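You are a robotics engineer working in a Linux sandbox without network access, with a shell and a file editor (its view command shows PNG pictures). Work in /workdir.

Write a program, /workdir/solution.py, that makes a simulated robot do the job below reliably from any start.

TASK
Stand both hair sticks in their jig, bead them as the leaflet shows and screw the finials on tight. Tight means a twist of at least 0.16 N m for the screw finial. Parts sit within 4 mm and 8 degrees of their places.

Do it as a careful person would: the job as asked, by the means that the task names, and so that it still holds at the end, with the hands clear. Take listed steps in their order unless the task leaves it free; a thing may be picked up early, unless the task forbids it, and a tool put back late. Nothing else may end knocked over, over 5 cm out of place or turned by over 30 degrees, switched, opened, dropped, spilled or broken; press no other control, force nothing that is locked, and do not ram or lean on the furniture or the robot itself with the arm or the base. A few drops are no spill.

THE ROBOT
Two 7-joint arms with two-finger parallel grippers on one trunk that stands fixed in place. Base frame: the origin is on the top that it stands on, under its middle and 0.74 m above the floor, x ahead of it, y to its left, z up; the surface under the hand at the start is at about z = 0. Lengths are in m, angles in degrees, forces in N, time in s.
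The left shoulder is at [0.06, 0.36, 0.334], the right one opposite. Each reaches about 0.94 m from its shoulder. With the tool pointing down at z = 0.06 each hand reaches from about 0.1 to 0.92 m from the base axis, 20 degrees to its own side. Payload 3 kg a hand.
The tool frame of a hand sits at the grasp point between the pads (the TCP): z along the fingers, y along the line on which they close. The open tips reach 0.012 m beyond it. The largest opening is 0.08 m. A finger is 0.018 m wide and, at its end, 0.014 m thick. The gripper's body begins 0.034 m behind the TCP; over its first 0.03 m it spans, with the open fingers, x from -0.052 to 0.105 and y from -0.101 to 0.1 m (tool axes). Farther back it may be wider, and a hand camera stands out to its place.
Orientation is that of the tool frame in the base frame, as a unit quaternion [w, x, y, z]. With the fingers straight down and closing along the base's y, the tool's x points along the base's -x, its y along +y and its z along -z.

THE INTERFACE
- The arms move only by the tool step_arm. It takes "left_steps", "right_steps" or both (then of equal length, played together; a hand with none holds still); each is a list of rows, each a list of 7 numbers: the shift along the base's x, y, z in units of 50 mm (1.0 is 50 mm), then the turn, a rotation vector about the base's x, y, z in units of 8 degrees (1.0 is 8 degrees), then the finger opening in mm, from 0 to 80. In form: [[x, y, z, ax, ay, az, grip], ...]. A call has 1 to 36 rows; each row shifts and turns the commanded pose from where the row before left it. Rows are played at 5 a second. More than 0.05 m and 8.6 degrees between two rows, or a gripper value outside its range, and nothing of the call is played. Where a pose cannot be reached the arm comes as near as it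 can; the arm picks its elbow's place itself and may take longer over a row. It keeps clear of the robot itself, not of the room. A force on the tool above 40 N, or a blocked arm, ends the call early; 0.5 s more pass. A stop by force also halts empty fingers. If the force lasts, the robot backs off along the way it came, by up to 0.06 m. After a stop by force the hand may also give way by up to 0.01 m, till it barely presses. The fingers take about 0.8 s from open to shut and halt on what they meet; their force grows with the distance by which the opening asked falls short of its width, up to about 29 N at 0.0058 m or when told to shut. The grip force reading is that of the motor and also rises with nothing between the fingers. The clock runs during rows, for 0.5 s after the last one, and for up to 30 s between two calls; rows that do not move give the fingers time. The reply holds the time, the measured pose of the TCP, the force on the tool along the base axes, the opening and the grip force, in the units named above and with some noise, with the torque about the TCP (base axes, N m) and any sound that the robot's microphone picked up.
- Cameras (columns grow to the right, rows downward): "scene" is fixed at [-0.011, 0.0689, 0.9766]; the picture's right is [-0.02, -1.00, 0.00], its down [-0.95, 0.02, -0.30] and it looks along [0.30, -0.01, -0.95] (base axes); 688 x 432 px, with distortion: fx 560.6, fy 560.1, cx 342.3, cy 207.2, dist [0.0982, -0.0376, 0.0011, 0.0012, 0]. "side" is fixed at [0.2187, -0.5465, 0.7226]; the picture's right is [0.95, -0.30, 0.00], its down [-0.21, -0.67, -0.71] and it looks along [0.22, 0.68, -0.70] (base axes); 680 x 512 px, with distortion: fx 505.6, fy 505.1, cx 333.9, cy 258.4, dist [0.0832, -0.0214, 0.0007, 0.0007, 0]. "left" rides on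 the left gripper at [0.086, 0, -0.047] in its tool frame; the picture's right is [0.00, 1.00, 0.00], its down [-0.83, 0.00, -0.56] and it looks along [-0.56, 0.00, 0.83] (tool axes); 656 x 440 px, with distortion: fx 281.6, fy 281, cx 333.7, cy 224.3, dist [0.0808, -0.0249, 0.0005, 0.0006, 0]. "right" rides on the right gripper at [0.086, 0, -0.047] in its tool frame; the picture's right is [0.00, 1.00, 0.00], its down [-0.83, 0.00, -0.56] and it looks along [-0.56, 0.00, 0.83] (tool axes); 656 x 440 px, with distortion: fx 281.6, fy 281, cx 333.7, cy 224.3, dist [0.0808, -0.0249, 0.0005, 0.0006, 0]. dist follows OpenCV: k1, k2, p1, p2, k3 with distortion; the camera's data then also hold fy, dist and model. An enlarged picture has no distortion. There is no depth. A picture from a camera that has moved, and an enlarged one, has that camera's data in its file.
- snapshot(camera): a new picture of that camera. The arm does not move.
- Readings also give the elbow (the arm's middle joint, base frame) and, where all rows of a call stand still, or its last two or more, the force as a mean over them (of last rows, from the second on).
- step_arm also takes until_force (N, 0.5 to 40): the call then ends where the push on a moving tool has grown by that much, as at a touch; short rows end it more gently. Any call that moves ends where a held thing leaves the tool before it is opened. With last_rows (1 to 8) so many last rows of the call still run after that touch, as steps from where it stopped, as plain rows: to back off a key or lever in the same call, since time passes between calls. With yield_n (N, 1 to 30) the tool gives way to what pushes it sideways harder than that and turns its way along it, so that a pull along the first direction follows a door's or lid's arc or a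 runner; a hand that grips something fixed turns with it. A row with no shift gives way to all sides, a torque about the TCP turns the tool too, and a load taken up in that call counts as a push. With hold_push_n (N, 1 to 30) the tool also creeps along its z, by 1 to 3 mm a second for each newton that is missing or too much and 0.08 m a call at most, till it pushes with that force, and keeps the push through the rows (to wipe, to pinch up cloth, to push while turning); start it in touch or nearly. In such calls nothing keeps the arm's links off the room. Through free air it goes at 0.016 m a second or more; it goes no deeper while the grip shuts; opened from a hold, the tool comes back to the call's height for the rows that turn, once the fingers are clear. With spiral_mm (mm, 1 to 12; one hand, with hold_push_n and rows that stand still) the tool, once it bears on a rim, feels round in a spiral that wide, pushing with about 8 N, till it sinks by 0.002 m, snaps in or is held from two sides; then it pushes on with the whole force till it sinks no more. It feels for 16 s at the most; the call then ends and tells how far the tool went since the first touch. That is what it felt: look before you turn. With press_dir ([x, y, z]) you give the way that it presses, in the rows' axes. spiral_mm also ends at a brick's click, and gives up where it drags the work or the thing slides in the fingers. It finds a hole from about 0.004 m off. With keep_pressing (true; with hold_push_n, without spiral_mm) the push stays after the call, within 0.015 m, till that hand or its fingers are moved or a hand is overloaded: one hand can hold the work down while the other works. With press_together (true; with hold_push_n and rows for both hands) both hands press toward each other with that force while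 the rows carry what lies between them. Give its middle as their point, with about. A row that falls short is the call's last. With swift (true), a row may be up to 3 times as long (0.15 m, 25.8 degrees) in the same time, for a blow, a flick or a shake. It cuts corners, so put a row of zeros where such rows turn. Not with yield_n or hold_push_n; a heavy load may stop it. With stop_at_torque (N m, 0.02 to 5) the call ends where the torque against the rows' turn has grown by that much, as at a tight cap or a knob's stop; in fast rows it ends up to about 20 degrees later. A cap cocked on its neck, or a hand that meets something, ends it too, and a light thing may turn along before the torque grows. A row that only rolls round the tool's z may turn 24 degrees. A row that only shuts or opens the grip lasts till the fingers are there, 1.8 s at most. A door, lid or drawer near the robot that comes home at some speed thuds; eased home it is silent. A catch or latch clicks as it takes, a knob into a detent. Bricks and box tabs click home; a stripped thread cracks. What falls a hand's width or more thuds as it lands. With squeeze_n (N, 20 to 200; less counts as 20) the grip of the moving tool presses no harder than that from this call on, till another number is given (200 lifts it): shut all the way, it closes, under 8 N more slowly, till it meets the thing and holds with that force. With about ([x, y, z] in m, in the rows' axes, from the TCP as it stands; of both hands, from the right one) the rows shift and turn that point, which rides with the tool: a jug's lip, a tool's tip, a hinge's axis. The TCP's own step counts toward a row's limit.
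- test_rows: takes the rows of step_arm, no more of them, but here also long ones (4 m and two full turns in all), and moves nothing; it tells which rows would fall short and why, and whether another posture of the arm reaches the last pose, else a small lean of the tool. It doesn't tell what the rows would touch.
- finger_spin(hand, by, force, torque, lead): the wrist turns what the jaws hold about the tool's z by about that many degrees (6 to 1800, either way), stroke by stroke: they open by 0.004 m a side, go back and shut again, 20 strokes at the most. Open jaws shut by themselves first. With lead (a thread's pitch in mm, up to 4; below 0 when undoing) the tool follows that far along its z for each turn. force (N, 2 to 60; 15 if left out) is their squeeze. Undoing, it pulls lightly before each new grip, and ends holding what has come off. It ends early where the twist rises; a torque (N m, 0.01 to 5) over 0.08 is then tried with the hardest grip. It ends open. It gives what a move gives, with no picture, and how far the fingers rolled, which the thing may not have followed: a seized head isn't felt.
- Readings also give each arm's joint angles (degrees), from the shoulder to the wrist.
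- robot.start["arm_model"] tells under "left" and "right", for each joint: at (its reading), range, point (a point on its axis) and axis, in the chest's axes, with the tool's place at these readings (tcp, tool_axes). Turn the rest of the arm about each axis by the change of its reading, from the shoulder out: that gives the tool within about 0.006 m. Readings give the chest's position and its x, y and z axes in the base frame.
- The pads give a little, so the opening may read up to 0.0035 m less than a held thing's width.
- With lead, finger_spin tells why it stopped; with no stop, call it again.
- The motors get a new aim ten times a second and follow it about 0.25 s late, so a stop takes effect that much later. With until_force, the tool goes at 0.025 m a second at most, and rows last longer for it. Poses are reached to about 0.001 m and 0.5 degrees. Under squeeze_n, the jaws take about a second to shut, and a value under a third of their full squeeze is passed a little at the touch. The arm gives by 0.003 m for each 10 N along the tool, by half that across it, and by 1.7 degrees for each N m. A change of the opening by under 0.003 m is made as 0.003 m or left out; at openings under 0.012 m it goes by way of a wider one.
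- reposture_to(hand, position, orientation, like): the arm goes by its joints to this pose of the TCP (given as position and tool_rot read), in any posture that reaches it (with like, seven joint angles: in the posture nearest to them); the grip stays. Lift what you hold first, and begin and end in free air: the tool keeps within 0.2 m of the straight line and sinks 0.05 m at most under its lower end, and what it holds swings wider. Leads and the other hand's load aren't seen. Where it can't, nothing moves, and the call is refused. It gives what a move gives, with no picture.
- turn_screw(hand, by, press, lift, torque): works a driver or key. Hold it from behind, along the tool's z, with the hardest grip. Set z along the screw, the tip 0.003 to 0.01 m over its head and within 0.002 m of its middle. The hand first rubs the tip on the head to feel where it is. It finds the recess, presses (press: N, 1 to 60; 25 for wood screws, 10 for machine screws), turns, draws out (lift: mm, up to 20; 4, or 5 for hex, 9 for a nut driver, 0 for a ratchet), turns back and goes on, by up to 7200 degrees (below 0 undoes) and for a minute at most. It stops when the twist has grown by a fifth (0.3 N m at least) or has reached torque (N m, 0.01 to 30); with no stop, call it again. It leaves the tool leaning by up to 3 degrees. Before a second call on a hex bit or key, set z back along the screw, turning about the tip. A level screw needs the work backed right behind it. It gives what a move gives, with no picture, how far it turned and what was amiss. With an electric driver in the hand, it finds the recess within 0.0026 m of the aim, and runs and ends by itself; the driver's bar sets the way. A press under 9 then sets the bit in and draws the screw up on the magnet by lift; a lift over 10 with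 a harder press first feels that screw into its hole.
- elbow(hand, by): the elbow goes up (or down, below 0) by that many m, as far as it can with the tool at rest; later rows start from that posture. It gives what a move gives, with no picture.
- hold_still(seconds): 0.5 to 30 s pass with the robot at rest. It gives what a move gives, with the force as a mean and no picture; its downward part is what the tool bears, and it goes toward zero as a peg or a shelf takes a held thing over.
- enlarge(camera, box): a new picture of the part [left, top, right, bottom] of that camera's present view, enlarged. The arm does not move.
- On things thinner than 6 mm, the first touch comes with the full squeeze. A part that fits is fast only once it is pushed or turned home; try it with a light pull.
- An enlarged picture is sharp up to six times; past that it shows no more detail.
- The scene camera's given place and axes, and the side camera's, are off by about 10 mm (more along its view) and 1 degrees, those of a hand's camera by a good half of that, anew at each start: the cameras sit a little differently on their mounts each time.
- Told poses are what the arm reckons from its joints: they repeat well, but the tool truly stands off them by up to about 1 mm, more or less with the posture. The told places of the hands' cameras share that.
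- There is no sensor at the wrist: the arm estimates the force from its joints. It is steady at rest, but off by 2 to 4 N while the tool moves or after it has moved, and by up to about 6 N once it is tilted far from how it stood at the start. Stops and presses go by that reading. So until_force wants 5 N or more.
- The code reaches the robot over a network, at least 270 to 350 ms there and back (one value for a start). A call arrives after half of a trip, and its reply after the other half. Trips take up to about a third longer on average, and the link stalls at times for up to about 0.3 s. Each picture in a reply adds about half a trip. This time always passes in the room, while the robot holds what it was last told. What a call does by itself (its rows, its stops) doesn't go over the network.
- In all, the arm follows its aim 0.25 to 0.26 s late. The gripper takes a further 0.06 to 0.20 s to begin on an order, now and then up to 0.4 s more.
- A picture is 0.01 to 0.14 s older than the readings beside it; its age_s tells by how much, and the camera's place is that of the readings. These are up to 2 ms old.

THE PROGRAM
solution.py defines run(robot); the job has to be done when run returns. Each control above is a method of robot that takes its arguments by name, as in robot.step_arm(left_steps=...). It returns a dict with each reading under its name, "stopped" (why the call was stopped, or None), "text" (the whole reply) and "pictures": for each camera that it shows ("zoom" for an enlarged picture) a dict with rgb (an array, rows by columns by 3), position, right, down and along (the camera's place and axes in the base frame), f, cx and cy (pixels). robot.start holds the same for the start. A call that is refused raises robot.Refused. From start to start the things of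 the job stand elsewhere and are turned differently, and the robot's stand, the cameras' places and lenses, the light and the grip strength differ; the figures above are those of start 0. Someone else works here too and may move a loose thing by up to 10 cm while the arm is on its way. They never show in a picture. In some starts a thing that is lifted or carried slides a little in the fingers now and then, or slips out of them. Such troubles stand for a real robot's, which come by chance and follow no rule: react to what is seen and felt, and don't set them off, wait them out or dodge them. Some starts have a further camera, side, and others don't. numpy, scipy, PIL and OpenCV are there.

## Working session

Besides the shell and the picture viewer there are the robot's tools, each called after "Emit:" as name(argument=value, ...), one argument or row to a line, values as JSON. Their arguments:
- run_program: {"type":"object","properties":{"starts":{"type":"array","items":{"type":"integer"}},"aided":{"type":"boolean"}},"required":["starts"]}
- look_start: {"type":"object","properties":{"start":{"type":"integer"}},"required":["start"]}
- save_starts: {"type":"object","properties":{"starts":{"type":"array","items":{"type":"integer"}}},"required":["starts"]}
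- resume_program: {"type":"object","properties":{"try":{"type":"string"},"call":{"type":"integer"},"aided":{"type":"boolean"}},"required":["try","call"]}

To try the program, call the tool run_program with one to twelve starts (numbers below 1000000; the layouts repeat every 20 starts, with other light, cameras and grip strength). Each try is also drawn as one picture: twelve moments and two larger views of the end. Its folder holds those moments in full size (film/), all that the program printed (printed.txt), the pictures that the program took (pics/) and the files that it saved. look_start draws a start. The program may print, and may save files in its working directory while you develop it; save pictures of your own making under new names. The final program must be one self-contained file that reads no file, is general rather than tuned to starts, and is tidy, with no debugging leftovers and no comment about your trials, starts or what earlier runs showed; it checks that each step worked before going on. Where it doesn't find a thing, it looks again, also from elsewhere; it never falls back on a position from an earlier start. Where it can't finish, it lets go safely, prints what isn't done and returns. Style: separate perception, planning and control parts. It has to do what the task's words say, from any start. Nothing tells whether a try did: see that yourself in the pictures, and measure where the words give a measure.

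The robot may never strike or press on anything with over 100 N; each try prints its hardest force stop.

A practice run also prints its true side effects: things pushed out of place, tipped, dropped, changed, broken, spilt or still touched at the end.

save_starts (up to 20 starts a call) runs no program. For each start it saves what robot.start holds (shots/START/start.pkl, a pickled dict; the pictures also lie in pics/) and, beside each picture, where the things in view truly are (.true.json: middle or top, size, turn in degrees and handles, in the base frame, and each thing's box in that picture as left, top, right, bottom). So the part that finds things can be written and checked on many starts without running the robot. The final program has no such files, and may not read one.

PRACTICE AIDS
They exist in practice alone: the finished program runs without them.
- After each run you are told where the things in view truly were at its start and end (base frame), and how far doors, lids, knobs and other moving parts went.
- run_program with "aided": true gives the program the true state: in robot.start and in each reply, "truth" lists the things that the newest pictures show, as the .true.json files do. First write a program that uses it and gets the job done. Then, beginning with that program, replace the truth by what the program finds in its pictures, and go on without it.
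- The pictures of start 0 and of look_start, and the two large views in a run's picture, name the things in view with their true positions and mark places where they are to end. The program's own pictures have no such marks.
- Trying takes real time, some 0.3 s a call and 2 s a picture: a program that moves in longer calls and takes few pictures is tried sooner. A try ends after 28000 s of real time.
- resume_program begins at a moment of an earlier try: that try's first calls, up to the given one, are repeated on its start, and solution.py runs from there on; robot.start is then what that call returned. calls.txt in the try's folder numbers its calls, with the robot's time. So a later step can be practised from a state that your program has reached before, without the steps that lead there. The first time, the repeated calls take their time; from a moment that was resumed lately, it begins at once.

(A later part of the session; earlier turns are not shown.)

```bash
cd /workdir && ls && wc -l src/*.py && cat build.py && cat tmp/w9.py && cat tmp/w.py
```

```text
build.py
dev.py
ed.py
exp
meas.py
mont.py
pics
runs
rv.py
shots
solution.py
src
start0
tmp
tv.py
    14 src/a_head.py
    99 src/b_geometry.py
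    77 src/c_kit.py
   115 src/d_view.py
   147 src/e_search.py
   113 src/f_fit.py
   130 src/g_shapes.py
    64 src/ga_eye.py
   216 src/gb_find.py
   145 src/h_arm.py
   156 src/i_planner.py
   120 src/ib_bench.py
   318 src/j_ways.py
   233 src/k_control.py
   206 src/l_scout.py
   418 src/m_job.py
  2571 total
import sys,glob
parts=[open(f).read() for f in sorted(glob.glob('/workdir/src/*.py'))]
parts+=['\n\n'+open(f'/workdir/exp/{n}.py').read() for n in sys.argv[1:]]
open('/workdir/solution.py','w').write(''.join(parts))
exec(open('tmp/w.py').read())
import sys,time
part=Part('red','round bead')
for s in map(int,sys.argv[1:]):
    pl,b,ways,rd=setup(s); b.sticks=[]
    for n in SLOTS: b.reserve(n); b.tips[n]=Pose(b.slot(n).p+UP*0.129)
    P=b.places; out=[]
    spots=[('leaf',P['leaflet'],(x,-0.006)) for x in (-0.17,0,0.17)]+[('jig',P['jig'],xy) for xy in ((0,0.038),(0,-0.038),(0.05,0.04),(0.087,0),(-0.087,0),(0,0.06),(0,-0.06))]+[('board',P['board'],xy) for xy in ((0.085,0),(-0.085,0),(0,0.105),(0,-0.105))]
    for name,f,(x,y) in spots:
        m=f(np.array([x,y,0]))*(1,1,0)+UP*0.009
        pose=Pose(m,turn(UP,f.yaw+20)@turn(EY,90))@Pose(-part.middle)
        w=ways.to_fetch_part(part,pose)
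        out.append(f"{name}({x},{y}):"+('NONE' if w is None else '%.1f'%w.cost))
    print(s,' '.join(out),flush=True)
from dev import *
import time
JX=pickle.load(open('/workdir/tmp/jigxy.pkl','rb'))
def setup(s):
    st=load_start(s); pl=Planner(st); b=Bench(pl.room); L=true_layout(s)
    b.place('jig',Pose.flat(*JX[s][:2],90,JIG_HEIGHT))
    for n in('leaflet','board','rest'): b.place(n,L[n])
    rd=dict(st)
    for side in SIDES: rd[side+'_joint angles']=Planner.RESTING.copy()
    b.sticks=[]
    for t in truth(s):
        if t['name']=='hair stick':
            f=Pose.flat(*t['centre'][:2],t['yaw']-90,0.0253)
            b.sticks.append(f@Pose((-0.092,0,0),np.array([EY,UP,EX]).T))
    return pl,b,Ways(pl,b,rd),rd
def d(w): return None if w is None else f'{w.side} {w.cost:.2f} p {np.round(w.poses[-1].p,3)} z {np.round(w.poses[0].z,2)}'
```

```bash
cd /workdir && cat src/a_head.py src/c_kit.py src/ib_bench.py src/j_ways.py
```

```text
"""Stand two hair sticks in their jig, bead them as the leaflet shows and screw the finials on."""
import copy
import itertools
from dataclasses import dataclass, replace
from functools import cached_property, partial

import cv2
import numpy as np
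from scipy.spatial.distance import cdist
from scipy.spatial.transform import Rotation

SIDES = ("left", "right")
OTHER = {"left": "right", "right": "left"}



# ======================================================================================
# The kit: sizes of its parts and the order that the leaflet gives
# ======================================================================================

# Jig frame: origin in the middle of its top, x along the block toward the robot's left.
JIG_LENGTH, JIG_WIDTH, JIG_HEIGHT = 150 * MM, 56 * MM, 66 * MM
SLOT_PITCH, SLOT_DEPTH = 80 * MM, 55 * MM
SLOTS = {"right": Pose(-EX * SLOT_PITCH / 2), "left": Pose(EX * SLOT_PITCH / 2)}

# Bead board frame: y along its longer side.
BOARD_WIDTH, BOARD_LENGTH, BOARD_HEIGHT = 150 * MM, 190 * MM, 12 * MM
PEG_HEIGHT, PIN_HEIGHT = 20 * MM, 25 * MM
PEGS = np.array([(x, y, 0) for x in (-50, 0, 50) for y in (-72, -24, 24, 72)]) * MM + UP * PEG_HEIGHT

# Stick rest frame: x along the sticks, toward their rods.
REST_LENGTH, REST_WIDTH, REST_HEIGHT = 150 * MM, 100 * MM, 8 * MM
RAILS, RAIL_WIDTH, RAIL_HEIGHT = (-56 * MM, 24 * MM), 10 * MM, 22 * MM

FLAT_TOPS = {"jig": (JIG_LENGTH, JIG_WIDTH, JIG_HEIGHT), "board": (BOARD_WIDTH, BOARD_LENGTH, BOARD_HEIGHT),
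             "rest": (REST_LENGTH, REST_WIDTH, REST_HEIGHT)}

# Stick frame: z from the blade's tip to the rod's end, x across the blade's width.
STICK_LENGTH, COLLAR_TOP = 184 * MM, 115 * MM
STICK_MIDDLE = UP * STICK_LENGTH / 2
TIGHT = 0.16

# Leaflet frame: origin in the middle of its front foot line, x to the reader's right.
LEAFLET_WIDTH, LEAFLET_DEPTH, LEAFLET_HEIGHT, LEAFLET_LEAN = 0.42, 0.195, 0.265, 30.0

# Height and width of each kind of part; its frame has z along the bore, from its foot.
PART_SIZES = {"round bead": (15 * MM, 18 * MM), "barrel bead": (16 * MM, 15 * MM),
              "spacer bead": (8 * MM, 16 * MM), "finial": (20 * MM, 19 * MM)}

# Log red over green and log blue over green.
COLOURS = {"red": (1.1, 0.0), "teal": (-0.9, 0.0), "purple": (0.33, 0.64), "white": (0.04, -0.06),
           "yellow": (0.22, -1.25), "gold": (0.28, -0.85), "wood": (0.24, -0.38)}


@dataclass(frozen=True)
class Part:
    colour: str
    kind: str

    def __str__(self):
        return f"{self.colour} {self.kind}"

    @property
    def height(self):
        return PART_SIZES[self.kind][0]

    @property
    def width(self):
        return PART_SIZES[self.kind][1]

    @property
    def middle(self):
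        return UP * (8 * MM if self.kind == "finial" else self.height / 2)

    def unlike(self, chroma):
        """How far colours are from the part's own; under 1 is near. A strong colour may show stronger."""
        own = np.array(COLOURS[self.colour])
        if self.colour not in ("white", "gold"):
            own = own * np.clip(chroma @ own / (own @ own), 1, 1.7)[..., None]
        return np.linalg.norm((chroma - own) / (0.25 + 0.25 * abs(own)), axis=-1)


FINIAL = Part("gold", "finial")

# The leaflet's steps 3 to 7: which stick gets which bead, from the collar up.
BEADING = [("right", Part("red", "round bead")), ("left", Part("gold", "spacer bead")),
           ("right", Part("yellow", "barrel bead")), ("left", Part("teal", "round bead")),
           ("right", Part("white", "barrel bead")), ("left", Part("white", "barrel bead")),
           ("right", Part("purple", "round bead")), ("left", Part("red", "round bead")),
           ("left", Part("gold", "spacer bead"))]
PARTS = list(dict.fromkeys([part for _, part in BEADING] + [FINIAL]))


# ======================================================================================
# Planning: what is known of the bench
# ======================================================================================

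class Bench:
    """The places of the kit's things. It keeps the planner's room in step with them."""

    def __init__(self, room):
        self.room = room
        self.places = {}
        self.sticks = []
        self.parts = []
        self.drops = []
        self.tips = {}
        self.beads = {name: [] for name in SLOTS}
        room.put_box("unseen", Pose(), (0.2, -2, 0), (2, 2, 0.29))

    def place(self, name, pose):
        self.places[name] = pose
        if name == "jig":
            x, y = pose.p[:2]
            self.room.put_box(name, pose, (-0.077, -0.03, -JIG_HEIGHT), (0.077, 0.03, 1 * MM))
            self.room.put_box("left wall", Pose(), (-2, y + 0.54, 0), (2, 3, 2))
            self.room.put_box("back wall", Pose(), (x + 0.44, -3, 0), (3, 3, 2))
            self.room.put_box("next kit", Pose(), (-2, -2, 0), (2, y - 0.4, 0.06))
            self.room.put_easel("next leaflet", Pose.flat(x + 0.17, y - 0.9, -90), 0.9)
        elif name == "leaflet":
            self.fence_leaflet()
            self.room.solids.pop("unseen", None)
        elif name == "board":
            self.room.put_box(name, pose, (-0.075, -0.095, 0), (0.075, 0.095, 0.041))
        elif name == "rest":
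            self.room.put_box(name, pose, (-0.075, -0.05, 0), (0.075, 0.05, 0.028))

    def fence_leaflet(self, berth=0.01):
        """Keeps the arms so far off the leaflet's sides."""
        self.room.put_easel("leaflet", self.places["leaflet"] @ Pose(-berth / 2 * EY), LEAFLET_WIDTH + 2 * berth)

    def lay_stick(self, stick):
        """Enters a lying stick, in the place of any that was known to lie there."""
        self.sticks = [other for other in self.sticks
                       if np.any(abs(stick.inverse()(other(STICK_MIDDLE)) - STICK_MIDDLE) > (0.008, 0.008, 0.1))]
        self.sticks.append(stick)

    def forget_part(self, middle):
        self.parts = [(part, pose) for part, pose in self.parts if np.linalg.norm(pose(part.middle) - middle) > 5 * MM]
        self.drops = [drop for drop in self.drops if np.linalg.norm(drop - middle) > 15 * MM]

    def set_tip(self, name, point):
        """Enters where a standing stick's tip leans to; its height is known."""
        self.tips[name] = Pose((*point[:2], JIG_HEIGHT - SLOT_DEPTH + STICK_LENGTH))

    def slot(self, name):
        return self.places["jig"] @ SLOTS[name]

    def reserve(self, name, height=0.0):
        """Keeps the arms off a slot's stick, and off what reaches so far over its tip."""
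        top = STICK_LENGTH - SLOT_DEPTH + height
        self.room.put_box(name + " stick", self.slot(name), (-0.006, -0.006, 0), (0.006, 0.006, top))

    def vacate(self, name):
        self.room.solids.pop(name + " stick", None)

    def seat(self, name):
        """Where the next part's foot comes to rest on a standing stick."""
        tip = self.tips[name].p
        return Pose(tip + unit(self.slot(name).p - tip) * self.bare(name))

    def bare(self, name):
        """The length of a stick's rod that is still without beads."""
        return STICK_LENGTH - COLLAR_TOP - sum(part.height for part in self.beads[name])

    def details(self, taken):
        """The room as the fingers meet it, without the thing at the pose that is to be taken."""
        room = self.room.without("board", "rest")
        board, rest = self.places.get("board"), self.places.get("rest")
        if board:
            room.put_box("board", board, (-0.075, -0.095, 0), (0.075, 0.095, BOARD_HEIGHT))
            for k, peg in enumerate(board(PEGS)):
                if np.linalg.norm(peg - taken.p) > 5 * MM:
                    room.put_box(f"peg {k}", Pose(peg * (1, 1, 0)), (-0.004, -0.004, 0), (0.004, 0.004, PIN_HEIGHT))
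        if rest:
            room.put_box("rest", rest, (-0.075, -0.05, 0), (0.075, 0.05, REST_HEIGHT))
            for x in RAILS:
                room.put_box(f"rail {x}", rest, (x - RAIL_WIDTH / 2, -0.05, 0), (x + RAIL_WIDTH / 2, 0.05, RAIL_HEIGHT))
        for k, (part, pose) in enumerate(self.parts):
            if pose is not taken:
                half = part.width / 2
                room.put_box(f"part {k}", pose, (-half, -half, 0), (half, half, part.height))
        for k, stick in enumerate(self.sticks):
            if stick.gap(taken)[0] > 5 * MM:
                room.put_box(f"stick {k}", stick, (-0.005, -0.005, 0), (0.005, 0.005, STICK_LENGTH))
        return room

    def ground(self, points):
        """The height of the flat top under each point."""
        heights = np.zeros(len(points))
        for name, (length, width, height) in FLAT_TOPS.items():
            if name in self.places:
                local = self.places[name].inverse()(points)[:, :2]
                heights[np.all(abs(local) < (length / 2, width / 2), 1)] = height
        return heights

    def resting_spots(self, near):
        """Points round another at which the middle of a stray part may be."""
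        spots = area_points(0.5, 0.5, 7 * MM, 3 * MM) + near * (1, 1, 0)
        return spots + np.outer(self.ground(spots), UP)

    def in_sight(self, point, eye):
        room = self.room.without("board", "rest", "next kit")
        return room.distance(np.linspace(point, eye, 100)).min() > 2 * MM

    def free_space(self, points):
        """How far points on the table are from all that is known to be there."""
        room = self.details(Pose(UP)).without("table")
        for k, drop in enumerate(self.drops):
            room.put_box(f"drop {k}", Pose(drop), (-0.01, -0.01, -0.01), (0.01, 0.01, 0.01))
        return np.minimum(room.distance(points + 5 * MM * UP), cdist(points, ARM_FEET).min(1) - 0.11)


# ======================================================================================
# Planning: ways to look at things, to take them and to put them in place
# ======================================================================================

LEANS, CRAMPED_LEANS, FETCHING_LEANS = (0, 12, 20, 28), (-8, -14, -18, -21), (0, 20, 35, 42, -14, -20)
OPEN, STICK_OPEN = 30, 24
ORBIT_STEP, STARTED = 30, 5 * MM


@dataclass(frozen=True)
class StickGrasp:
    """Where a stick is held, how far the hand leans over its rod and rolls round it, and what speaks against that."""
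    along: float
    lean: float
    roll: float
    cost: float

    @property
    def on_rod(self):
        return self.along > COLLAR_TOP


def stick_grasps(*places):
    return [StickGrasp(along * MM, lean, roll, cost + abs(roll) / 15)
            for along, lean, cost in places for roll in ((0, -14, 14) if along * MM > COLLAR_TOP else (0,))]


STANDING_GRASPS = stick_grasps((135, 30, 0.0), (165, 30, 0.2), (135, 15, 0.2),
                               (165, 15, 0.3), (165, 0, 0.2), (76, 30, 0.0))
FETCHING_GRASPS = stick_grasps((76, 0, 0.0), (76, 15, 0.1), (45, 0, 0.3),
                               (45, 15, 0.4), (135, 0, 1.0), (135, 15, 1.0))


@dataclass
class Way:
    """Poses for one hand to follow, with its posture at the first and what speaks against it all."""
    side: str
    poses: list
    joints: np.ndarray
    cost: float


def cheapest(ways):
    return min((way for way in ways if way and way.cost < BARRED), key=lambda way: way.cost, default=None)


def first_cheap(ways, cost):
    """The first way that costs less than so much, or else the cheapest."""
    best = None
    for way in ways:
        best = cheapest([best, way])
        if best and best.cost < cost:
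            break
    return best


def finger_points(opening):
    """Points all over the two fingers, in the tool's frame."""
    profile = [(0, 11.5), (6, 11.2), (-6, 11.2), *itertools.product((-9, 0, 9), (8, 2, -4))]
    pad = [(x, y, z) for x, z in profile for y in np.linspace(0, 14, 4)]
    stem = itertools.product((-10, 0, 10), (8, 16, 24), (-14, -24))
    points = np.array([*pad, *stem]) + (0, opening / 2, 0)
    return np.r_[points, points * (1, -1, 1)] * MM


def with_room(tool, details, back, depths, opening):
    """The tool drawn back by the least of the depths at which its open fingers touch nothing."""
    for depth in depths:
        pose = tool.shifted(back * depth * MM)
        if details.distance(pose(finger_points(opening))).min() > 1 * MM:
            return pose
    return None


def viewpoint(point, distance, heading, elevation):
    """The tool's pose whose camera looks down at a point; past 90 degrees the hand is upside down."""
    tool = tool_pose(ORIGIN, heading, 55.8 - elevation)
    camera = tool @ TOLD_MOUNT
    return tool.shifted(point - distance * camera.z - camera.p)


def side_by_side(tool, apart):
    return [tool.shifted(side * apart / 2 * tool.y) for side in (-1, 1)]


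def peeking(tool, tip):
    """Two places over a rod's tip from which the camera sees it past the fingers."""
    tool = tool.shifted(UP * 0.025)
    x, _, z = tool.inverse()(tip)
    return side_by_side(tool.shifted(-max(0.034 - 0.77 * x - z, 0) * tool.z), 0.05)


def stick_grasp(stick, grasp, details):
    """The tool's pose that takes a lying stick with the camera over its blade, or None."""
    across = unit(np.cross(UP, stick.z))
    level = Pose(stick(UP * grasp.along), np.array([stick.z, across, np.cross(stick.z, across)]).T)
    tool = level @ Pose(rot=turn(EX, grasp.roll)) @ tool_pose(ORIGIN, 0, -grasp.lean)
    by_tips = grasp.lean == 15 or (grasp.lean == 0 and not grasp.on_rod)
    depths = (7, 8, 9) if by_tips else (2.5, 6.5, 7.5, 8.5, 9.5, 10.2)
    return with_room(tool, details, -tool.z, depths, STICK_OPEN)


def part_grasps(part, pose, headings, lean, details):
    """The tool's poses that take a part by its sides."""
    depths = np.arange({"spacer bead": 6, "finial": 3}.get(part.kind, 4), 10.1, 0.5)
    tools = [with_room(tool_pose(pose(part.middle), heading, -lean), details, UP, depths, OPEN) for heading in headings]
    return [tool for tool in tools if tool]


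def orbit(tool, centre, degrees, step=15.0):
    """The poses of a tool that turns clockwise about the vertical through a point."""
    angles = np.linspace(0, degrees, int(np.ceil(abs(degrees) / step - 1e-6)) + 1)
    return [tool.turned(turn(UP, -angle), centre) for angle in angles]


class Ways:
    """Plans ways for the hands, from the newest readings and what is known of the bench."""

    def __init__(self, planner, bench, readings):
        self.planner, self.bench, self.readings = planner, bench, readings

    def joints(self, side):
        return np.array(self.readings[side + "_joint angles"], float)

    def rate(self, side, options, extra=0.0, other_joints=Planner.RESTING):
        if not len(options):
            return []
        choices = self.planner.rate(side, options, self.joints(side), other_joints)
        return [Way(side, poses, choice.joints, choice.cost + more)
                for poses, choice, more in zip(options, choices, np.broadcast_to(extra, len(options)))]

    def best(self, side, options, extra=0.0):
        return cheapest(self.rate(side, options, extra))

    def change(self, side):
        """What it costs to park the other arm first."""
        return 0.4 * (abs(self.joints(OTHER[side]) - Planner.RESTING).max() > 8)

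    def to_look(self, point, distance, elevations, apart=0.08, headings=HEADINGS):
        """Two places side by side, from which either hand sees a point."""
        ways = []
        for side in SIDES:
            tools = [viewpoint(point, distance, heading, elevation) for heading in headings for elevation in elevations]
            options = [side_by_side(tool, apart) for tool in tools
                       if self.planner.sees(side, tool, [point], Planner.RESTING)]
            ways.append(self.best(side, options, self.change(side)))
        return cheapest(ways)

    def to_watch(self, slot, other_way):
        """Two places from which a hand sees the other one's stick over its slot, best along the jig."""
        side, other, postures = OTHER[other_way.side], self.planner.arms[other_way.side], [other_way.joints]
        for pose in other_way.poses[1:]:
            postures += list(other.solve(pose.p, pose.rot, postures[-1])[0])
        marks = slot.p + np.outer((0.003, 0.03, 0.06), UP)
        options, extra = [], []
        for heading, elevation, distance in itertools.product(range(10, 360, 20), (32, 47, 130, 145), (0.26, 0.34)):
            poses = side_by_side(viewpoint(marks[1], distance, heading, elevation), 0.09)
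            if all(self.planner.sees(side, pose, marks, postures[:2]) for pose in poses):
                options.append(poses)
                extra.append(2 * np.cos(np.radians(heading)) ** 2 + 3 * distance)
        return cheapest(self.rate(side, options, extra, np.array(postures)))

    def to_take(self, side, grasps, extra=0.0, hover=0.09):
        return self.rate(side, [[tool.shifted(UP * hover), tool] for tool in grasps], extra)

    def to_stand(self, side, held, slot, dearest=BARRED):
        """From over a slot down into it and away from the stick again, such that the other hand can watch."""
        options = []
        for yaw in (0, 180):
            tool = slot @ Pose.flat(0, 0, yaw) @ held.inverse()
            home = tool.shifted(-UP * SLOT_DEPTH)
            options.append([tool.shifted(UP * 0.025), tool, home, home.shifted(-0.035 * home.z)])
        ways = sorted(self.rate(side, options), key=lambda way: way.cost)
        return next((way for way in ways if way.cost < dearest and self.to_watch(slot, way)), None)

    def stick_takes(self, sticks, grasps):
        """All ways to take one of the sticks, the best first, each with its stick and grasp."""
        choices = [(stick, grasp, stick_grasp(stick, grasp, details))
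                   for stick, details in zip(sticks, map(self.bench.details, sticks)) for grasp in grasps]
        choices, found = [choice for choice in choices if choice[2]], []
        for side in SIDES:
            ways = self.to_take(side, [tool for *_, tool in choices], [grasp.cost for _, grasp, _ in choices])
            found += [(way, stick, grasp) for way, (stick, grasp, _) in zip(ways, choices) if way.cost < BARRED]
        return sorted(found, key=lambda take: take[0].cost)

    def to_take_for_standing(self, sticks, slot):
        """The way, the stick and the grasp that best get a stick into the slot, or None."""
        best, least, standing = None, 7.0, {}
        for way, stick, grasp in self.stick_takes(sticks, STANDING_GRASPS):
            if way.cost > least:
                break
            held = way.poses[-1].inverse() @ stick
            key = way.side, grasp, abs(held.x[1]) > 0.7
            if key not in standing:
                standing[key] = self.to_stand(way.side, held, slot, least - way.cost)
            if standing[key] and way.cost + standing[key].cost < least:
                best, least = (way, stick, grasp), way.cost + standing[key].cost
        return best

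    def free_spots(self, near):
        """Points of the bare table, those with more room and nearer by first."""
        jig = self.bench.places["jig"].p
        spots = area_points(0.44, 0.8, 0.0, 0.04) + (0.4, jig[1], 0)
        room = np.minimum(self.bench.free_space(spots), cdist(spots, ARM_FEET).min(1) - 0.2)
        return spots[np.argsort(0.1 * np.linalg.norm(spots - near * (1, 1, 0), axis=1) - np.minimum(room, 0.1))]

    def to_lay_for_standing(self, side, held, slot):
        """A way to lay a stick on the table where it can be taken anew and stood."""
        lying = [Pose.flat(*spot[:2], yaw, 7 * MM) @ Pose(-0.11 * EX, np.array([EY, UP, EX]).T)
                 for spot in self.free_spots(slot.p)[:24] for yaw in range(0, 360, 45)]
        lying = [stick for stick in lying
                 if self.bench.free_space(stick(np.outer(np.linspace(0, 0.2, 9), UP)) * (1, 1, 0)).min() > 0.035]
        upright = Pose.flat(0, 0, 0 if abs(held.x[1]) > 0.7 else 90)
        flips = [upright, upright @ Pose.flat(0, 0, 180)]
        tools = [min((stick @ flip @ held.inverse() for flip in flips), key=lambda tool: tool.z[2]) for stick in lying]
        ways = sorted(zip(self.to_take(side, tools), lying), key=lambda pair: pair[0].cost)
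        ways = [(way, stick) for way, stick in ways if way.cost < 3][:30]
        take = self.to_take_for_standing([stick for _, stick in ways], slot)
        return next((way for way, stick in ways if take and stick is take[1]), None)

    def lays(self, side, cargo):
        """Ways to put something on the table just as it was taken, one for each stretch of free spots."""
        for spots in np.array_split(self.free_spots(cargo.grasp.p)[:120], 15):
            tools = [Pose(spot + UP * 0.015, turn(UP, yaw) @ cargo.grasp.rot)
                     for spot in spots for yaw in range(0, 360, 60)]
            footprints = [(tool @ cargo.held)(cargo.hull) * (1, 1, 0) for tool in tools]
            room = np.array([self.bench.free_space(points).min() for points in footprints])
            yield cheapest(self.to_take(side, tools, 20 * np.clip(0.05 - room, 0, None) + BARRED * (room < 0.01)))

    def to_lay(self, side, cargo):
        return first_cheap(self.lays(side, cargo), 3)

    def to_lay_for_threading(self, side, cargo, part, tip):
        """A way to put a part on the table where it can be taken anew and brought onto a rod."""
        def with_onward_cost(way):
            pose = way.poses[1] @ cargo.held
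            take = self.to_take_part(part, pose.shifted(-UP * pose(cargo.hull)[:, 2].min()), tip)
            return replace(way, cost=way.cost + (take[0].cost if take else 20))

        return first_cheap(map(with_onward_cost, filter(None, self.lays(side, cargo))), 7)

    def over_rod(self, held, tip):
        """The tool's poses that put a held part's foot on a rod's tip."""
        return [Pose(tip.p, turn(UP, heading)) @ held.inverse() for heading in HEADINGS]

    def to_thread(self, side, held, tip):
        """Two places to look at a rod's tip from, then onto the tip and down the rod."""
        options = [[*peeking(tool, tip.p), tool, tool.shifted(UP * (tip.p[2] - 0.022 - tool.p[2]))]
                   for tool in self.over_rod(held, tip)]
        return self.best(side, options)

    def to_screw(self, side, held, tip, extra=0.0):
        """Two places to look at a rod's tip from, then onto the tip and round it as far as may be.

        There is none for a camera that is so low that the beads hide the tip from it.
        """
        eye = peeking(self.over_rod(held, tip)[0], tip.p)[0] @ TOLD_MOUNT
        if unit(eye.p - tip.p)[2] < -0.3:
            return None
        ways = []
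        for span in (240, 180, 120, 90, 60):
            options = [[*peeking(tool, tip.p), *orbit(tool.shifted(-UP * STARTED), tip.p, span, ORBIT_STEP)]
                       for tool in self.over_rod(held, tip)]
            ways.append(self.best(side, options, extra + 120 / span))
            if ways[-1] and ways[-1].cost < extra + 2.5:
                break
        return cheapest(ways)

    def to_take_part(self, part, pose, tip):
        """The best way to take a part such that it can be brought onto a rod, and the part's pose for that."""
        details = self.bench.details(pose)
        onward = self.to_screw if part is FINIAL else self.to_thread
        ends = [pose] if part is FINIAL else [pose, pose.turned(turn(pose.y, 180), pose(part.middle))]
        if abs(pose.z[2]) > 0.97:
            ends = [max(ends, key=lambda end: end.z[2])]
            choices = [(HEADINGS, lean, lean / 20) for lean in LEANS]
            choices += [(range(0, 360, 10), lean, 0.5) for lean in CRAMPED_LEANS]
        else:
            choices = [([heading_of(pose.z) + back], lean, 0.0) for lean in (0, 35, 20, -18, 45) for back in (0, 180)]
        best, least = None, BARRED
        for headings, lean, extra in choices:
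            grasps = part_grasps(part, pose, headings, lean, details)
            for side in SIDES:
                take = cheapest(self.to_take(side, grasps, self.change(side) + extra, hover=0.035))
                for end in ends if take else ():
                    held = take.poses[-1].inverse() @ end
                    rest = held.z[2] < 0.4 and take.cost < least and onward(side, held, tip)
                    if rest and take.cost + rest.cost < least:
                        least = take.cost + rest.cost
                        best = replace(take, cost=least), end
            if least < 3.5:
                break
        return best

    def to_fetch_part(self, part, pose):
        """The best way to take a part anyhow; where there is no other, one that comes close by the leaflet."""
        headings = heading_of(pose.z) + np.arange(0, 360, 10)
        for berth in (0.01, 0.002, -0.006):
            self.bench.fence_leaflet(berth)
            details = self.bench.details(pose)
            grasps = [tool for lean in FETCHING_LEANS for tool in part_grasps(part, pose, headings, lean, details)]
            way = cheapest(way for side in SIDES for way in self.to_take(side, grasps, hover=0.035))
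            if way:
                break
        self.bench.fence_leaflet()
        return way

    def to_tighten(self, tip):
        """A way to screw a finial that sits on a rod's tip, with either hand."""
        ways = []
        for lean in LEANS:
            held = tool_pose(FINIAL.middle + 3 * MM * UP, 0, -lean).inverse()
            ways += [self.to_screw(side, held, tip, self.change(side) + lean / 20) for side in SIDES]
            if cheapest(ways) and cheapest(ways).cost < 2.5:
                break
        return cheapest(ways)
```

```bash
cd /workdir && cat src/m_job.py
```

```text
# ======================================================================================
# Control: the steps of the job
# ======================================================================================

@dataclass
class Step:
    """A step of the job: how to do it, and how to see whether it is done after all."""
    title: str
    do: object
    done: object = None


class Job:
    """Does the steps, each with its own check, and tries again after a trouble."""

    TRIES = 7

    def __init__(self, robot):
        readings = dict(robot.start)
        planner = Planner(robot.start)
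        self.hands = {side: Hand(robot, side, readings, planner) for side in SIDES}
        self.bench = Bench(planner.room)
        self.ways = Ways(planner, self.bench, readings)
        self.scout = Scout(robot, self.hands, self.ways)

    def steps(self):
        yield Step("look at the bench", self.prepare)
        for name in SLOTS:
            yield Step(f"stand the {name} stick", partial(self.stand_stick, name), partial(self.scout.stands, name))
        for name, part in BEADING:
            yield Step(f"thread a {part} on the {name} stick",
                       partial(self.thread_bead, name, part), partial(self.scout.bears, name, part))
        for name in SLOTS:
            yield Step(f"start a finial on the {name} stick",
                       partial(self.start_finial, name), partial(self.scout.bears, name, FINIAL))
            yield Step(f"screw the {name} finial tight", partial(self.tighten_finial, name))

    def attempt(self, step):
        """Whether a step was done in the end."""
        for hand in self.hands.values():
            hand.forget()
        for troubles in range(self.TRIES):
            try:
                if not (troubles and step.done and step.done()):
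                    step.do()
                return True
            except Trouble as trouble:
                print(f"Trouble at '{step.title}': {trouble}")
                for hand in self.hands.values():
                    hand.shun_way()
                self.clear_hands()
        return False

    def clear_hands(self):
        """Frees the hands from the work, puts down what they hold and parks them."""
        for act in (self.back_off, *(self.put_away, lambda hand: self.scout.park(hand.side)) * 2):
            for hand in sorted(self.hands.values(), key=lambda hand: hand.cargo is not None):
                try:
                    act(hand)
                except Trouble as trouble:
                    print(f"Trouble at clearing the hands: {trouble}")
        for hand in self.hands.values():
            if hand.carried_to is not None:
                self.bench.drops.insert(0, hand.carried_to)
                hand.carried_to = None
        self.bench.sticks, self.bench.parts = [], []

    def back_off(self, hand):
        """Raises a hand that is at the work; an empty one lets go first."""
        hand.aim = hand.pose
        if hand.cargo:
            hand.rise(np.clip(0.27 - hand.pose.p[2], 0, 0.08), stride=0.01)
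        elif self.bench.room.distance(hand.pose.p) < 0.03:
            hand.open_to(max(hand.opening, OPEN))
            hand.withdraw()

    def put_away(self, hand):
        if hand.cargo:
            hand.check_cargo()
            self.lay_down(self.ways.to_lay(hand.side, hand.cargo))

    def lay_down(self, way):
        """Lowers the cargo till it or the fingers all but touch the table, and lets go."""
        hand = self.scout.start(way)
        points = np.r_[finger_points(hand.opening + 12), hand.cargo.held(hand.cargo.hull)]
        tool = way.poses[1].shifted(UP * (1.5 * MM - way.poses[1](points)[:, 2].min()))
        hand.reach(tool.shifted(UP * 0.015))
        hand.glide(tool, stride=0.002, until_force=6)
        hand.release(hand.opening + 12)
        hand.rise(0.08)

    def prepare(self):
        for hand in self.hands.values():
            hand.rise(max(0.42 - hand.pose.p[2], 0))
        for hand in self.hands.values():
            hand.park()
            for lean in (0, 25, -25):
                if not hand.eye.calibrated:
                    hand.travel(Planner.RESTING + (0, 0, 0, 0, 0, lean, 0))
                    hand.calibrate()
        self.scout.survey(["leaflet", "jig", "board", "rest"])
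        self.scout.measure_jig()

    # ---------------------------------------------------------------- sticks

    def stand_stick(self, name):
        slot = self.bench.slot(name)
        if not self.bench.sticks:
            self.scout.find_sticks(self.bench.places.get("rest", slot).p, *self.bench.drops[:2])
        take = self.ways.to_take_for_standing(self.bench.sticks, slot)
        if take is None:
            self.move_stick(slot)
            take = self.ways.to_take_for_standing(self.bench.sticks, slot)
        if take is None:
            raise Trouble("no hand can stand a stick from where it lies")
        self.insert_stick(self.take_stick(*take), name)

    def move_stick(self, slot):
        """Lays a stick where there is room to take it the right way."""
        takes = self.ways.stick_takes(self.bench.sticks, FETCHING_GRASPS)
        if not takes:
            raise Trouble("no hand can take a stick from where it lies")
        hand = self.take_stick(*takes[0])
        way = self.ways.to_lay_for_standing(hand.side, hand.cargo.held, slot)
        if way is None:
            raise Trouble("there is no room to lay the stick down")
        middle = (way.poses[1] @ hand.cargo.held)(STICK_MIDDLE)
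        self.lay_down(way)
        self.scout.find_sticks(middle)

    def take_stick(self, way, stick, grasp):
        hand = self.scout.start(way, STICK_OPEN)
        fit = find_stick_again(hand.eye.zoom(stick_ends(stick), 10 * MM), stick)
        if fit.support < 0.45:
            raise Trouble("the stick is no longer where it lay")
        shift = (fit.pose(STICK_MIDDLE) - stick(STICK_MIDDLE)) * (1, 1, 0)
        tool = way.poses[-1].shifted(shift)
        hand.reach(tool.shifted(UP * 0.03))
        hand.descend(tool)
        self.bench.sticks.remove(stick)
        width = 4 * MM if grasp.on_rod else (8 if abs(stick.x[2]) < 0.7 else 5) * MM
        hand.take(stick.shifted(shift), STICK_SHAPE, width, width)
        hand.load = np.array([(*hand.cargo.held(UP * z), 0.008) for z in np.linspace(0, STICK_LENGTH, 13)])
        hand.reach(hand.aim.shifted(UP * 0.015), stride=0.005)
        hand.rise(0.1)
        hand.check_cargo()
        return hand

    def insert_stick(self, hand, name):
        """Lowers a stick into its slot while the other hand's camera watches the tip."""
        slot, watcher = self.bench.slot(name), self.hands[OTHER[hand.side]]
        for _ in range(3):
            way = first_cheap((self.ways.to_stand(hand.side, hand.cargo.held, slot) for _ in range(4)), BARRED)
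            self.scout.start(way)
            watch = self.ways.to_watch(slot, replace(way, joints=hand.joints))
            if watch:
                break
            hand.shun_way()
        self.bench.reserve(name, 0.08)
        try:
            watcher.open_to(80)
            watcher.go(watch)
            for miss in (0, 0, 0, 0.8, -0.8, 1.6, -1.6, 0):
                mouth = self.aim_stick(hand, watcher, watch, name)
                if mouth and self.lower_stick(hand, mouth.shifted(miss * MM * slot.y)):
                    break
            else:
                raise Trouble("the stick does not go into its slot")
        except Trouble:
            if hand.cargo:
                self.bench.vacate(name)
            raise
        self.bench.reserve(name)
        hand.release(OPEN)
        hand.withdraw()
        if not self.scout.stands(name, lambda points: watcher.look_twice(watch, (points, 12 * MM))[0]):
            self.bench.reserve(name)
            raise Trouble("the stick does not stand in its slot")

    def aim_stick(self, hand, watcher, watch, name):
        """Measures the held stick and its slot. Returns the slot, or None while the stick must be righted."""
        hand.check_cargo()
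        slot, jig, stick = self.bench.slot(name), self.bench.places["jig"], hand.pose @ hand.cargo.held
        wide, close = watcher.look_twice(watch, (np.r_[stick(np.outer((0, COLLAR_TOP), UP)), [slot.p]], 30 * MM),
                                         (np.array([stick.p, slot.p]), 12 * MM))
        pivot = UP * (stick.inverse()(hand.pose.p))[2]
        seen, mouth = find_hanging_stick(wide, close, stick, pivot), find_slot(wide, close, jig, SLOTS[name])
        if seen.support < 0.45 or mouth.support < 0.5:
            raise Trouble("cannot make out the stick over its slot")
        hand.cargo.held = hand.pose.inverse() @ seen.pose
        upright = Pose(mouth.pose.p, turn_onto(seen.pose.z, UP) @ seen.pose.rot)
        roll = wrap(slot.yaw - upright.yaw, 180)
        if abs(roll) > 35:
            raise Trouble("the stick has turned in the fingers")
        upright = upright.turned(turn(UP, roll))
        hand.reach(upright.shifted(UP * 0.02) @ hand.cargo.held.inverse(), stride=0.012)
        return upright if angle_between(seen.pose.z, UP) < 3 else None

    def lower_stick(self, hand, mouth):
        """Whether the stick went down to the bottom of its slot; if not, it is raised again."""
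        tool = mouth @ hand.cargo.held.inverse()
        hand.reach(tool.shifted(UP * 5 * MM), rest=2)
        hand.glide(tool.shifted(-UP * 8 * MM), stride=0.002, until_force=6)
        for force in (8, 14):
            hand.check_cargo()
            if 5 * MM < tool.p[2] - hand.pose.p[2] < SLOT_DEPTH - 3 * MM:
                hand.glide(tool.shifted(-UP * (SLOT_DEPTH + 6 * MM)), stride=0.004, until_force=force)
        if tool.p[2] - hand.pose.p[2] > SLOT_DEPTH - 3 * MM:
            return True
        hand.reach(tool.shifted(UP * 0.02), stride=0.008, rest=2)
        return False

    # ---------------------------------------------------------------- beads

    def take_part(self, part, name):
        """Takes a part such that it can be brought onto a rod; where it lies badly, moves it first."""
        for moved in range(3):
            pose = self.scout.find_part(part)
            take = self.ways.to_take_part(part, pose, self.bench.tips[name])
            fetch = None if take and (moved or take[0].cost < 8) else self.ways.to_fetch_part(part, pose)
            if take and not (fetch and fetch.cost + 5 < take[0].cost):
                return self.grasp_part(part, *take)
            hand = self.grasp_part(part, fetch, pose)
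            self.lay_down(self.ways.to_lay_for_threading(hand.side, hand.cargo, part, self.bench.tips[name]))
            self.bench.drops.insert(0, hand.carried_to)
            self.scout.find_stray(part)
        raise Trouble(f"no hand can bring the {part} to the rod")

    def grasp_part(self, part, way, pose):
        hand = self.scout.start(way, OPEN)
        fit = find_part_again(hand.eye.zoom(pose(part.middle), 13 * MM), part, pose)
        if fit.support < 0.55:
            raise Trouble(f"the {part} is no longer where it was")
        hand.descend(way.poses[-1].shifted(fit.pose.p - pose.p))
        self.bench.forget_part(pose(part.middle))
        shape = PART_SHAPES[part.kind]
        hand.take(fit.pose, shape, part.width, max(part.width, np.ptp(fit.pose(shape.hull) @ hand.pose.y)))
        hand.glide(*(hand.aim.shifted(UP * lift * MM) for lift in (4, 8, 12, 72)))
        hand.check_cargo()
        if hand.pose.p[2] < hand.cargo.grasp.p[2] + 0.025:
            raise Trouble(f"the {part} does not come up")
        return hand

    def set_on_rod(self, hand, part, name, way, depth):
        """Brings a held part onto a rod's tip and at least so far down. Returns the tool's pose on the tip."""
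        self.scout.start(way)
        for miss in (ORIGIN, ORIGIN, EX, -EX, EY, -EY):
            tool = self.aim_part(hand, part, name, way).shifted(1.2 * MM * miss)
            hand.reach(tool.shifted(UP * 0.012), tool.shifted(UP * 3 * MM), stride=0.02, rest=2)
            hand.glide(tool.shifted(-UP * 7 * MM), stride=0.002, until_force=5)
            hand.check_cargo()
            if tool.p[2] - hand.pose.p[2] > depth:
                return tool
            pushed = hand.aim
            hand.rise(0.025, rest=2)
            if part is FINIAL and self.scout.lifted(hand, name, 0.025):
                hand.glide(pushed.shifted(UP * 4 * MM), pushed.shifted(-UP * 3 * MM), stride=0.003, until_force=5)
                return tool
        raise Trouble(f"the {part} does not go onto the rod")

    def aim_part(self, hand, part, name, way):
        """Measures a held part and a rod's tip. Returns the tool's pose that puts the part's foot on the tip."""
        views, = hand.look_twice(way, (self.bench.tips[name].p - 4 * MM * UP, 8 * MM))
        tip = find_rod_tip(views, self.bench.tips[name], self.bench.bare(name), *self.bench.beads[name][-1:])
        hand.check_cargo()
        view = hand.eye.zoom((hand.pose @ hand.cargo.held)(part.middle), 15 * MM)
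        held = find_held_part(view, part, hand.cargo.held)
        if tip.support < 0.4 or held.support < 0.45:
            raise Trouble(f"cannot make out the {part} and the rod's tip")
        self.bench.set_tip(name, tip.pose.p)
        hand.cargo.held = held.pose
        tool = way.poses[2].turned(turn_onto((way.poses[2] @ held.pose).z, UP))
        return tool.shifted(tip.pose.p - tool(held.pose.p))

    def thread_bead(self, name, part):
        hand = self.take_part(part, name)
        way = self.ways.to_thread(hand.side, hand.cargo.held, self.bench.tips[name])
        tool = self.set_on_rod(hand, part, name, way, 5 * MM)
        lowest = max(way.poses[-1].p[2], tool.p[2] - self.bench.bare(name) + 2 * MM)
        hand.glide(tool.shifted(UP * (lowest - tool.p[2])), stride=0.005, until_force=7)
        self.leave_on_rod(hand, name, part, tool)

    def leave_on_rod(self, hand, name, part, tool):
        """Lets go of a part, goes up past the tool's pose on the rod's tip, and sees that the part sits."""
        hand.release(OPEN)
        hand.rise(tool.p[2] + 0.03 - hand.aim.p[2], rest=2)
        if not self.scout.bears(name, part, lambda points: [hand.eye.zoom(points, 15 * MM)]):
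            raise Trouble(f"the {part} does not sit on the stick")

    # ---------------------------------------------------------------- finials

    def start_finial(self, name):
        hand, axis = self.take_part(FINIAL, name), self.bench.slot(name).p
        way = self.ways.to_screw(hand.side, hand.cargo.held, self.bench.tips[name])
        tool = self.set_on_rod(hand, FINIAL, name, way, 2 * MM)
        screwing = Screwing(hand, way, hand.aim.shifted((axis - hand.pose(hand.cargo.held.p)) * (1, 1, 0)), axis)
        self.bench.reserve(name, 0.018)
        hand.cargo = None
        screwing.start_thread()
        self.leave_on_rod(hand, name, FINIAL, tool)

    def tighten_finial(self, name):
        tip, seat, axis = self.bench.tips[name], self.bench.seat(name), self.bench.slot(name).p
        way = self.ways.to_tighten(tip)
        hand = self.scout.start(way, OPEN)
        start = way.poses[2].shifted(np.r_[axis[:2], seat.p[2] + STARTED + 1 * MM] - tip.p)
        screwing = Screwing(hand, way, start, axis)

        def foot():
            fit = find_seated_part(hand.look_twice(way, (seat(FINIAL.middle), 16 * MM))[0], FINIAL, seat)
            if fit.support < 0.45:
                raise Trouble("cannot make out the finial on its stick")
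            return fit.pose.p

        screwing.surround(foot())
        twist = screwing.tighten()
        screwing.square_stick()
        for tries_left in range(5, -1, -1):
            hand.rise(0.03)
            seen = foot()
            if seen[2] > seat.p[2] + 2.2 * MM:
                raise Trouble("the finial is not down on the beads")
            if np.linalg.norm((seen - axis)[:2]) < 2 * MM or not tries_left:
                break
            screwing.surround(seen)
        print(f"The {name} finial took a twist of {twist:.2f} N m.")


class Screwing:
    """Turns a finial down its rod, stroke by stroke, about the vertical through a slot.

    Once it is tight the fingers slip from facet to facet, and the twist rises and falls with each.
    The strokes therefore end at differing angles.
    """

    FACET, PLAY = 45.0, 18.0  # degrees
    SQUEEZE, FIRM, LOOSE = 34, 0.075, 20.5  # N of grip, N m of twist, mm of opening

    def __init__(self, hand, way, start, centre):
        self.hand, self.start, self.centre = hand, start, centre
        self.span = ORBIT_STEP * (len(way.poses) - 3)
        self.angle, self.overshoot = 0.0, ORIGIN

    def surround(self, foot):
        """Brings the open fingers down round the finial, and stands its stick upright if it leans."""
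        lean = (foot - self.centre) * (1, 1, 0)
        self.hand.descend(self.start.shifted(lean))
        self.angle = 0.0
        if np.linalg.norm(lean) > 1.5 * MM:
            self.right_stick(lean)

    def right_stick(self, lean):
        """Nudges the stick against its lean from two sides, further each time. A grip would flick it over."""
        self.overshoot = self.overshoot - 0.3 * lean
        for angle in (0, min(self.span, 90)):
            self.move(angle, aside=self.overshoot)
            self.hand.set_grip(self.LOOSE)
            self.hand.set_grip(OPEN)

    def move(self, angle, swing=15, aside=ORIGIN):
        """Turns the hand to an angle of its span."""
        poses = orbit(self.start.turned(turn(UP, -self.angle), self.centre), self.centre, angle - self.angle)
        self.hand.reach(*(pose.shifted(aside) for pose in poses), swing=swing, swift=swing > 8, rest=2)
        self.angle = angle

    def drive(self, first, last, swing=15):
        """Grips the finial at one angle and turns it to another."""
        self.move(first)
        self.hand.set_grip(0, squeeze=self.SQUEEZE)
        if not 15 < self.hand.opening < 21:
            raise Trouble("the finial is not between the fingers")
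        self.move(last, swing)

    def let_go(self):
        """Opens the fingers. Returns the twist that they bore: at rest, the reading's own error stays as it is."""
        twist = self.hand.twist
        self.hand.set_grip(OPEN)
        return twist - self.hand.twist

    def start_thread(self):
        """Gives a held finial its first turn."""
        self.move(self.span)
        for _ in range(int(np.ceil(240 / self.span)) - 1):
            self.let_go()
            self.drive(0, self.span)

    def tighten(self):
        """Turns till two strokes of one firm stretch have ended with more twist than is asked. Returns the lesser."""
        twists, firm = [0.0, 0.0], 0
        for count in range(int(9 * 360 / (self.span - self.FACET / 4)) + 35):
            if max(twists[-2:]) < self.FIRM:
                twists = twists[-2:]
                self.drive(0, self.span - count % 3 * self.FACET / 3)
            else:
                last = self.span - 17 * count % min(self.FACET, self.span - 25)
                self.drive(max(last - 60, 0), last, swing=5)
            twists.append(self.let_go())
            firm += twists[-1] > self.FIRM
            if sorted(twists)[-2] > TIGHT + (0.025 if firm < 14 else 0.005):
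                return sorted(twists)[-2]
        raise Trouble("the finial does not come tight")

    def square_stick(self):
        """Turns the stick against one end of its play in the slot, and back to the middle."""
        self.drive(0, 50, swing=5)
        self.move(50 - self.PLAY, swing=3)
        self.let_go()


def run(robot):
    job = Job(robot)
    steps = list(job.steps())
    while steps and job.attempt(steps[0]):
        steps.pop(0)
    job.clear_hands()
    print("Not done: " + "; ".join(step.title for step in steps) if steps else "Both hair sticks are done.")
```

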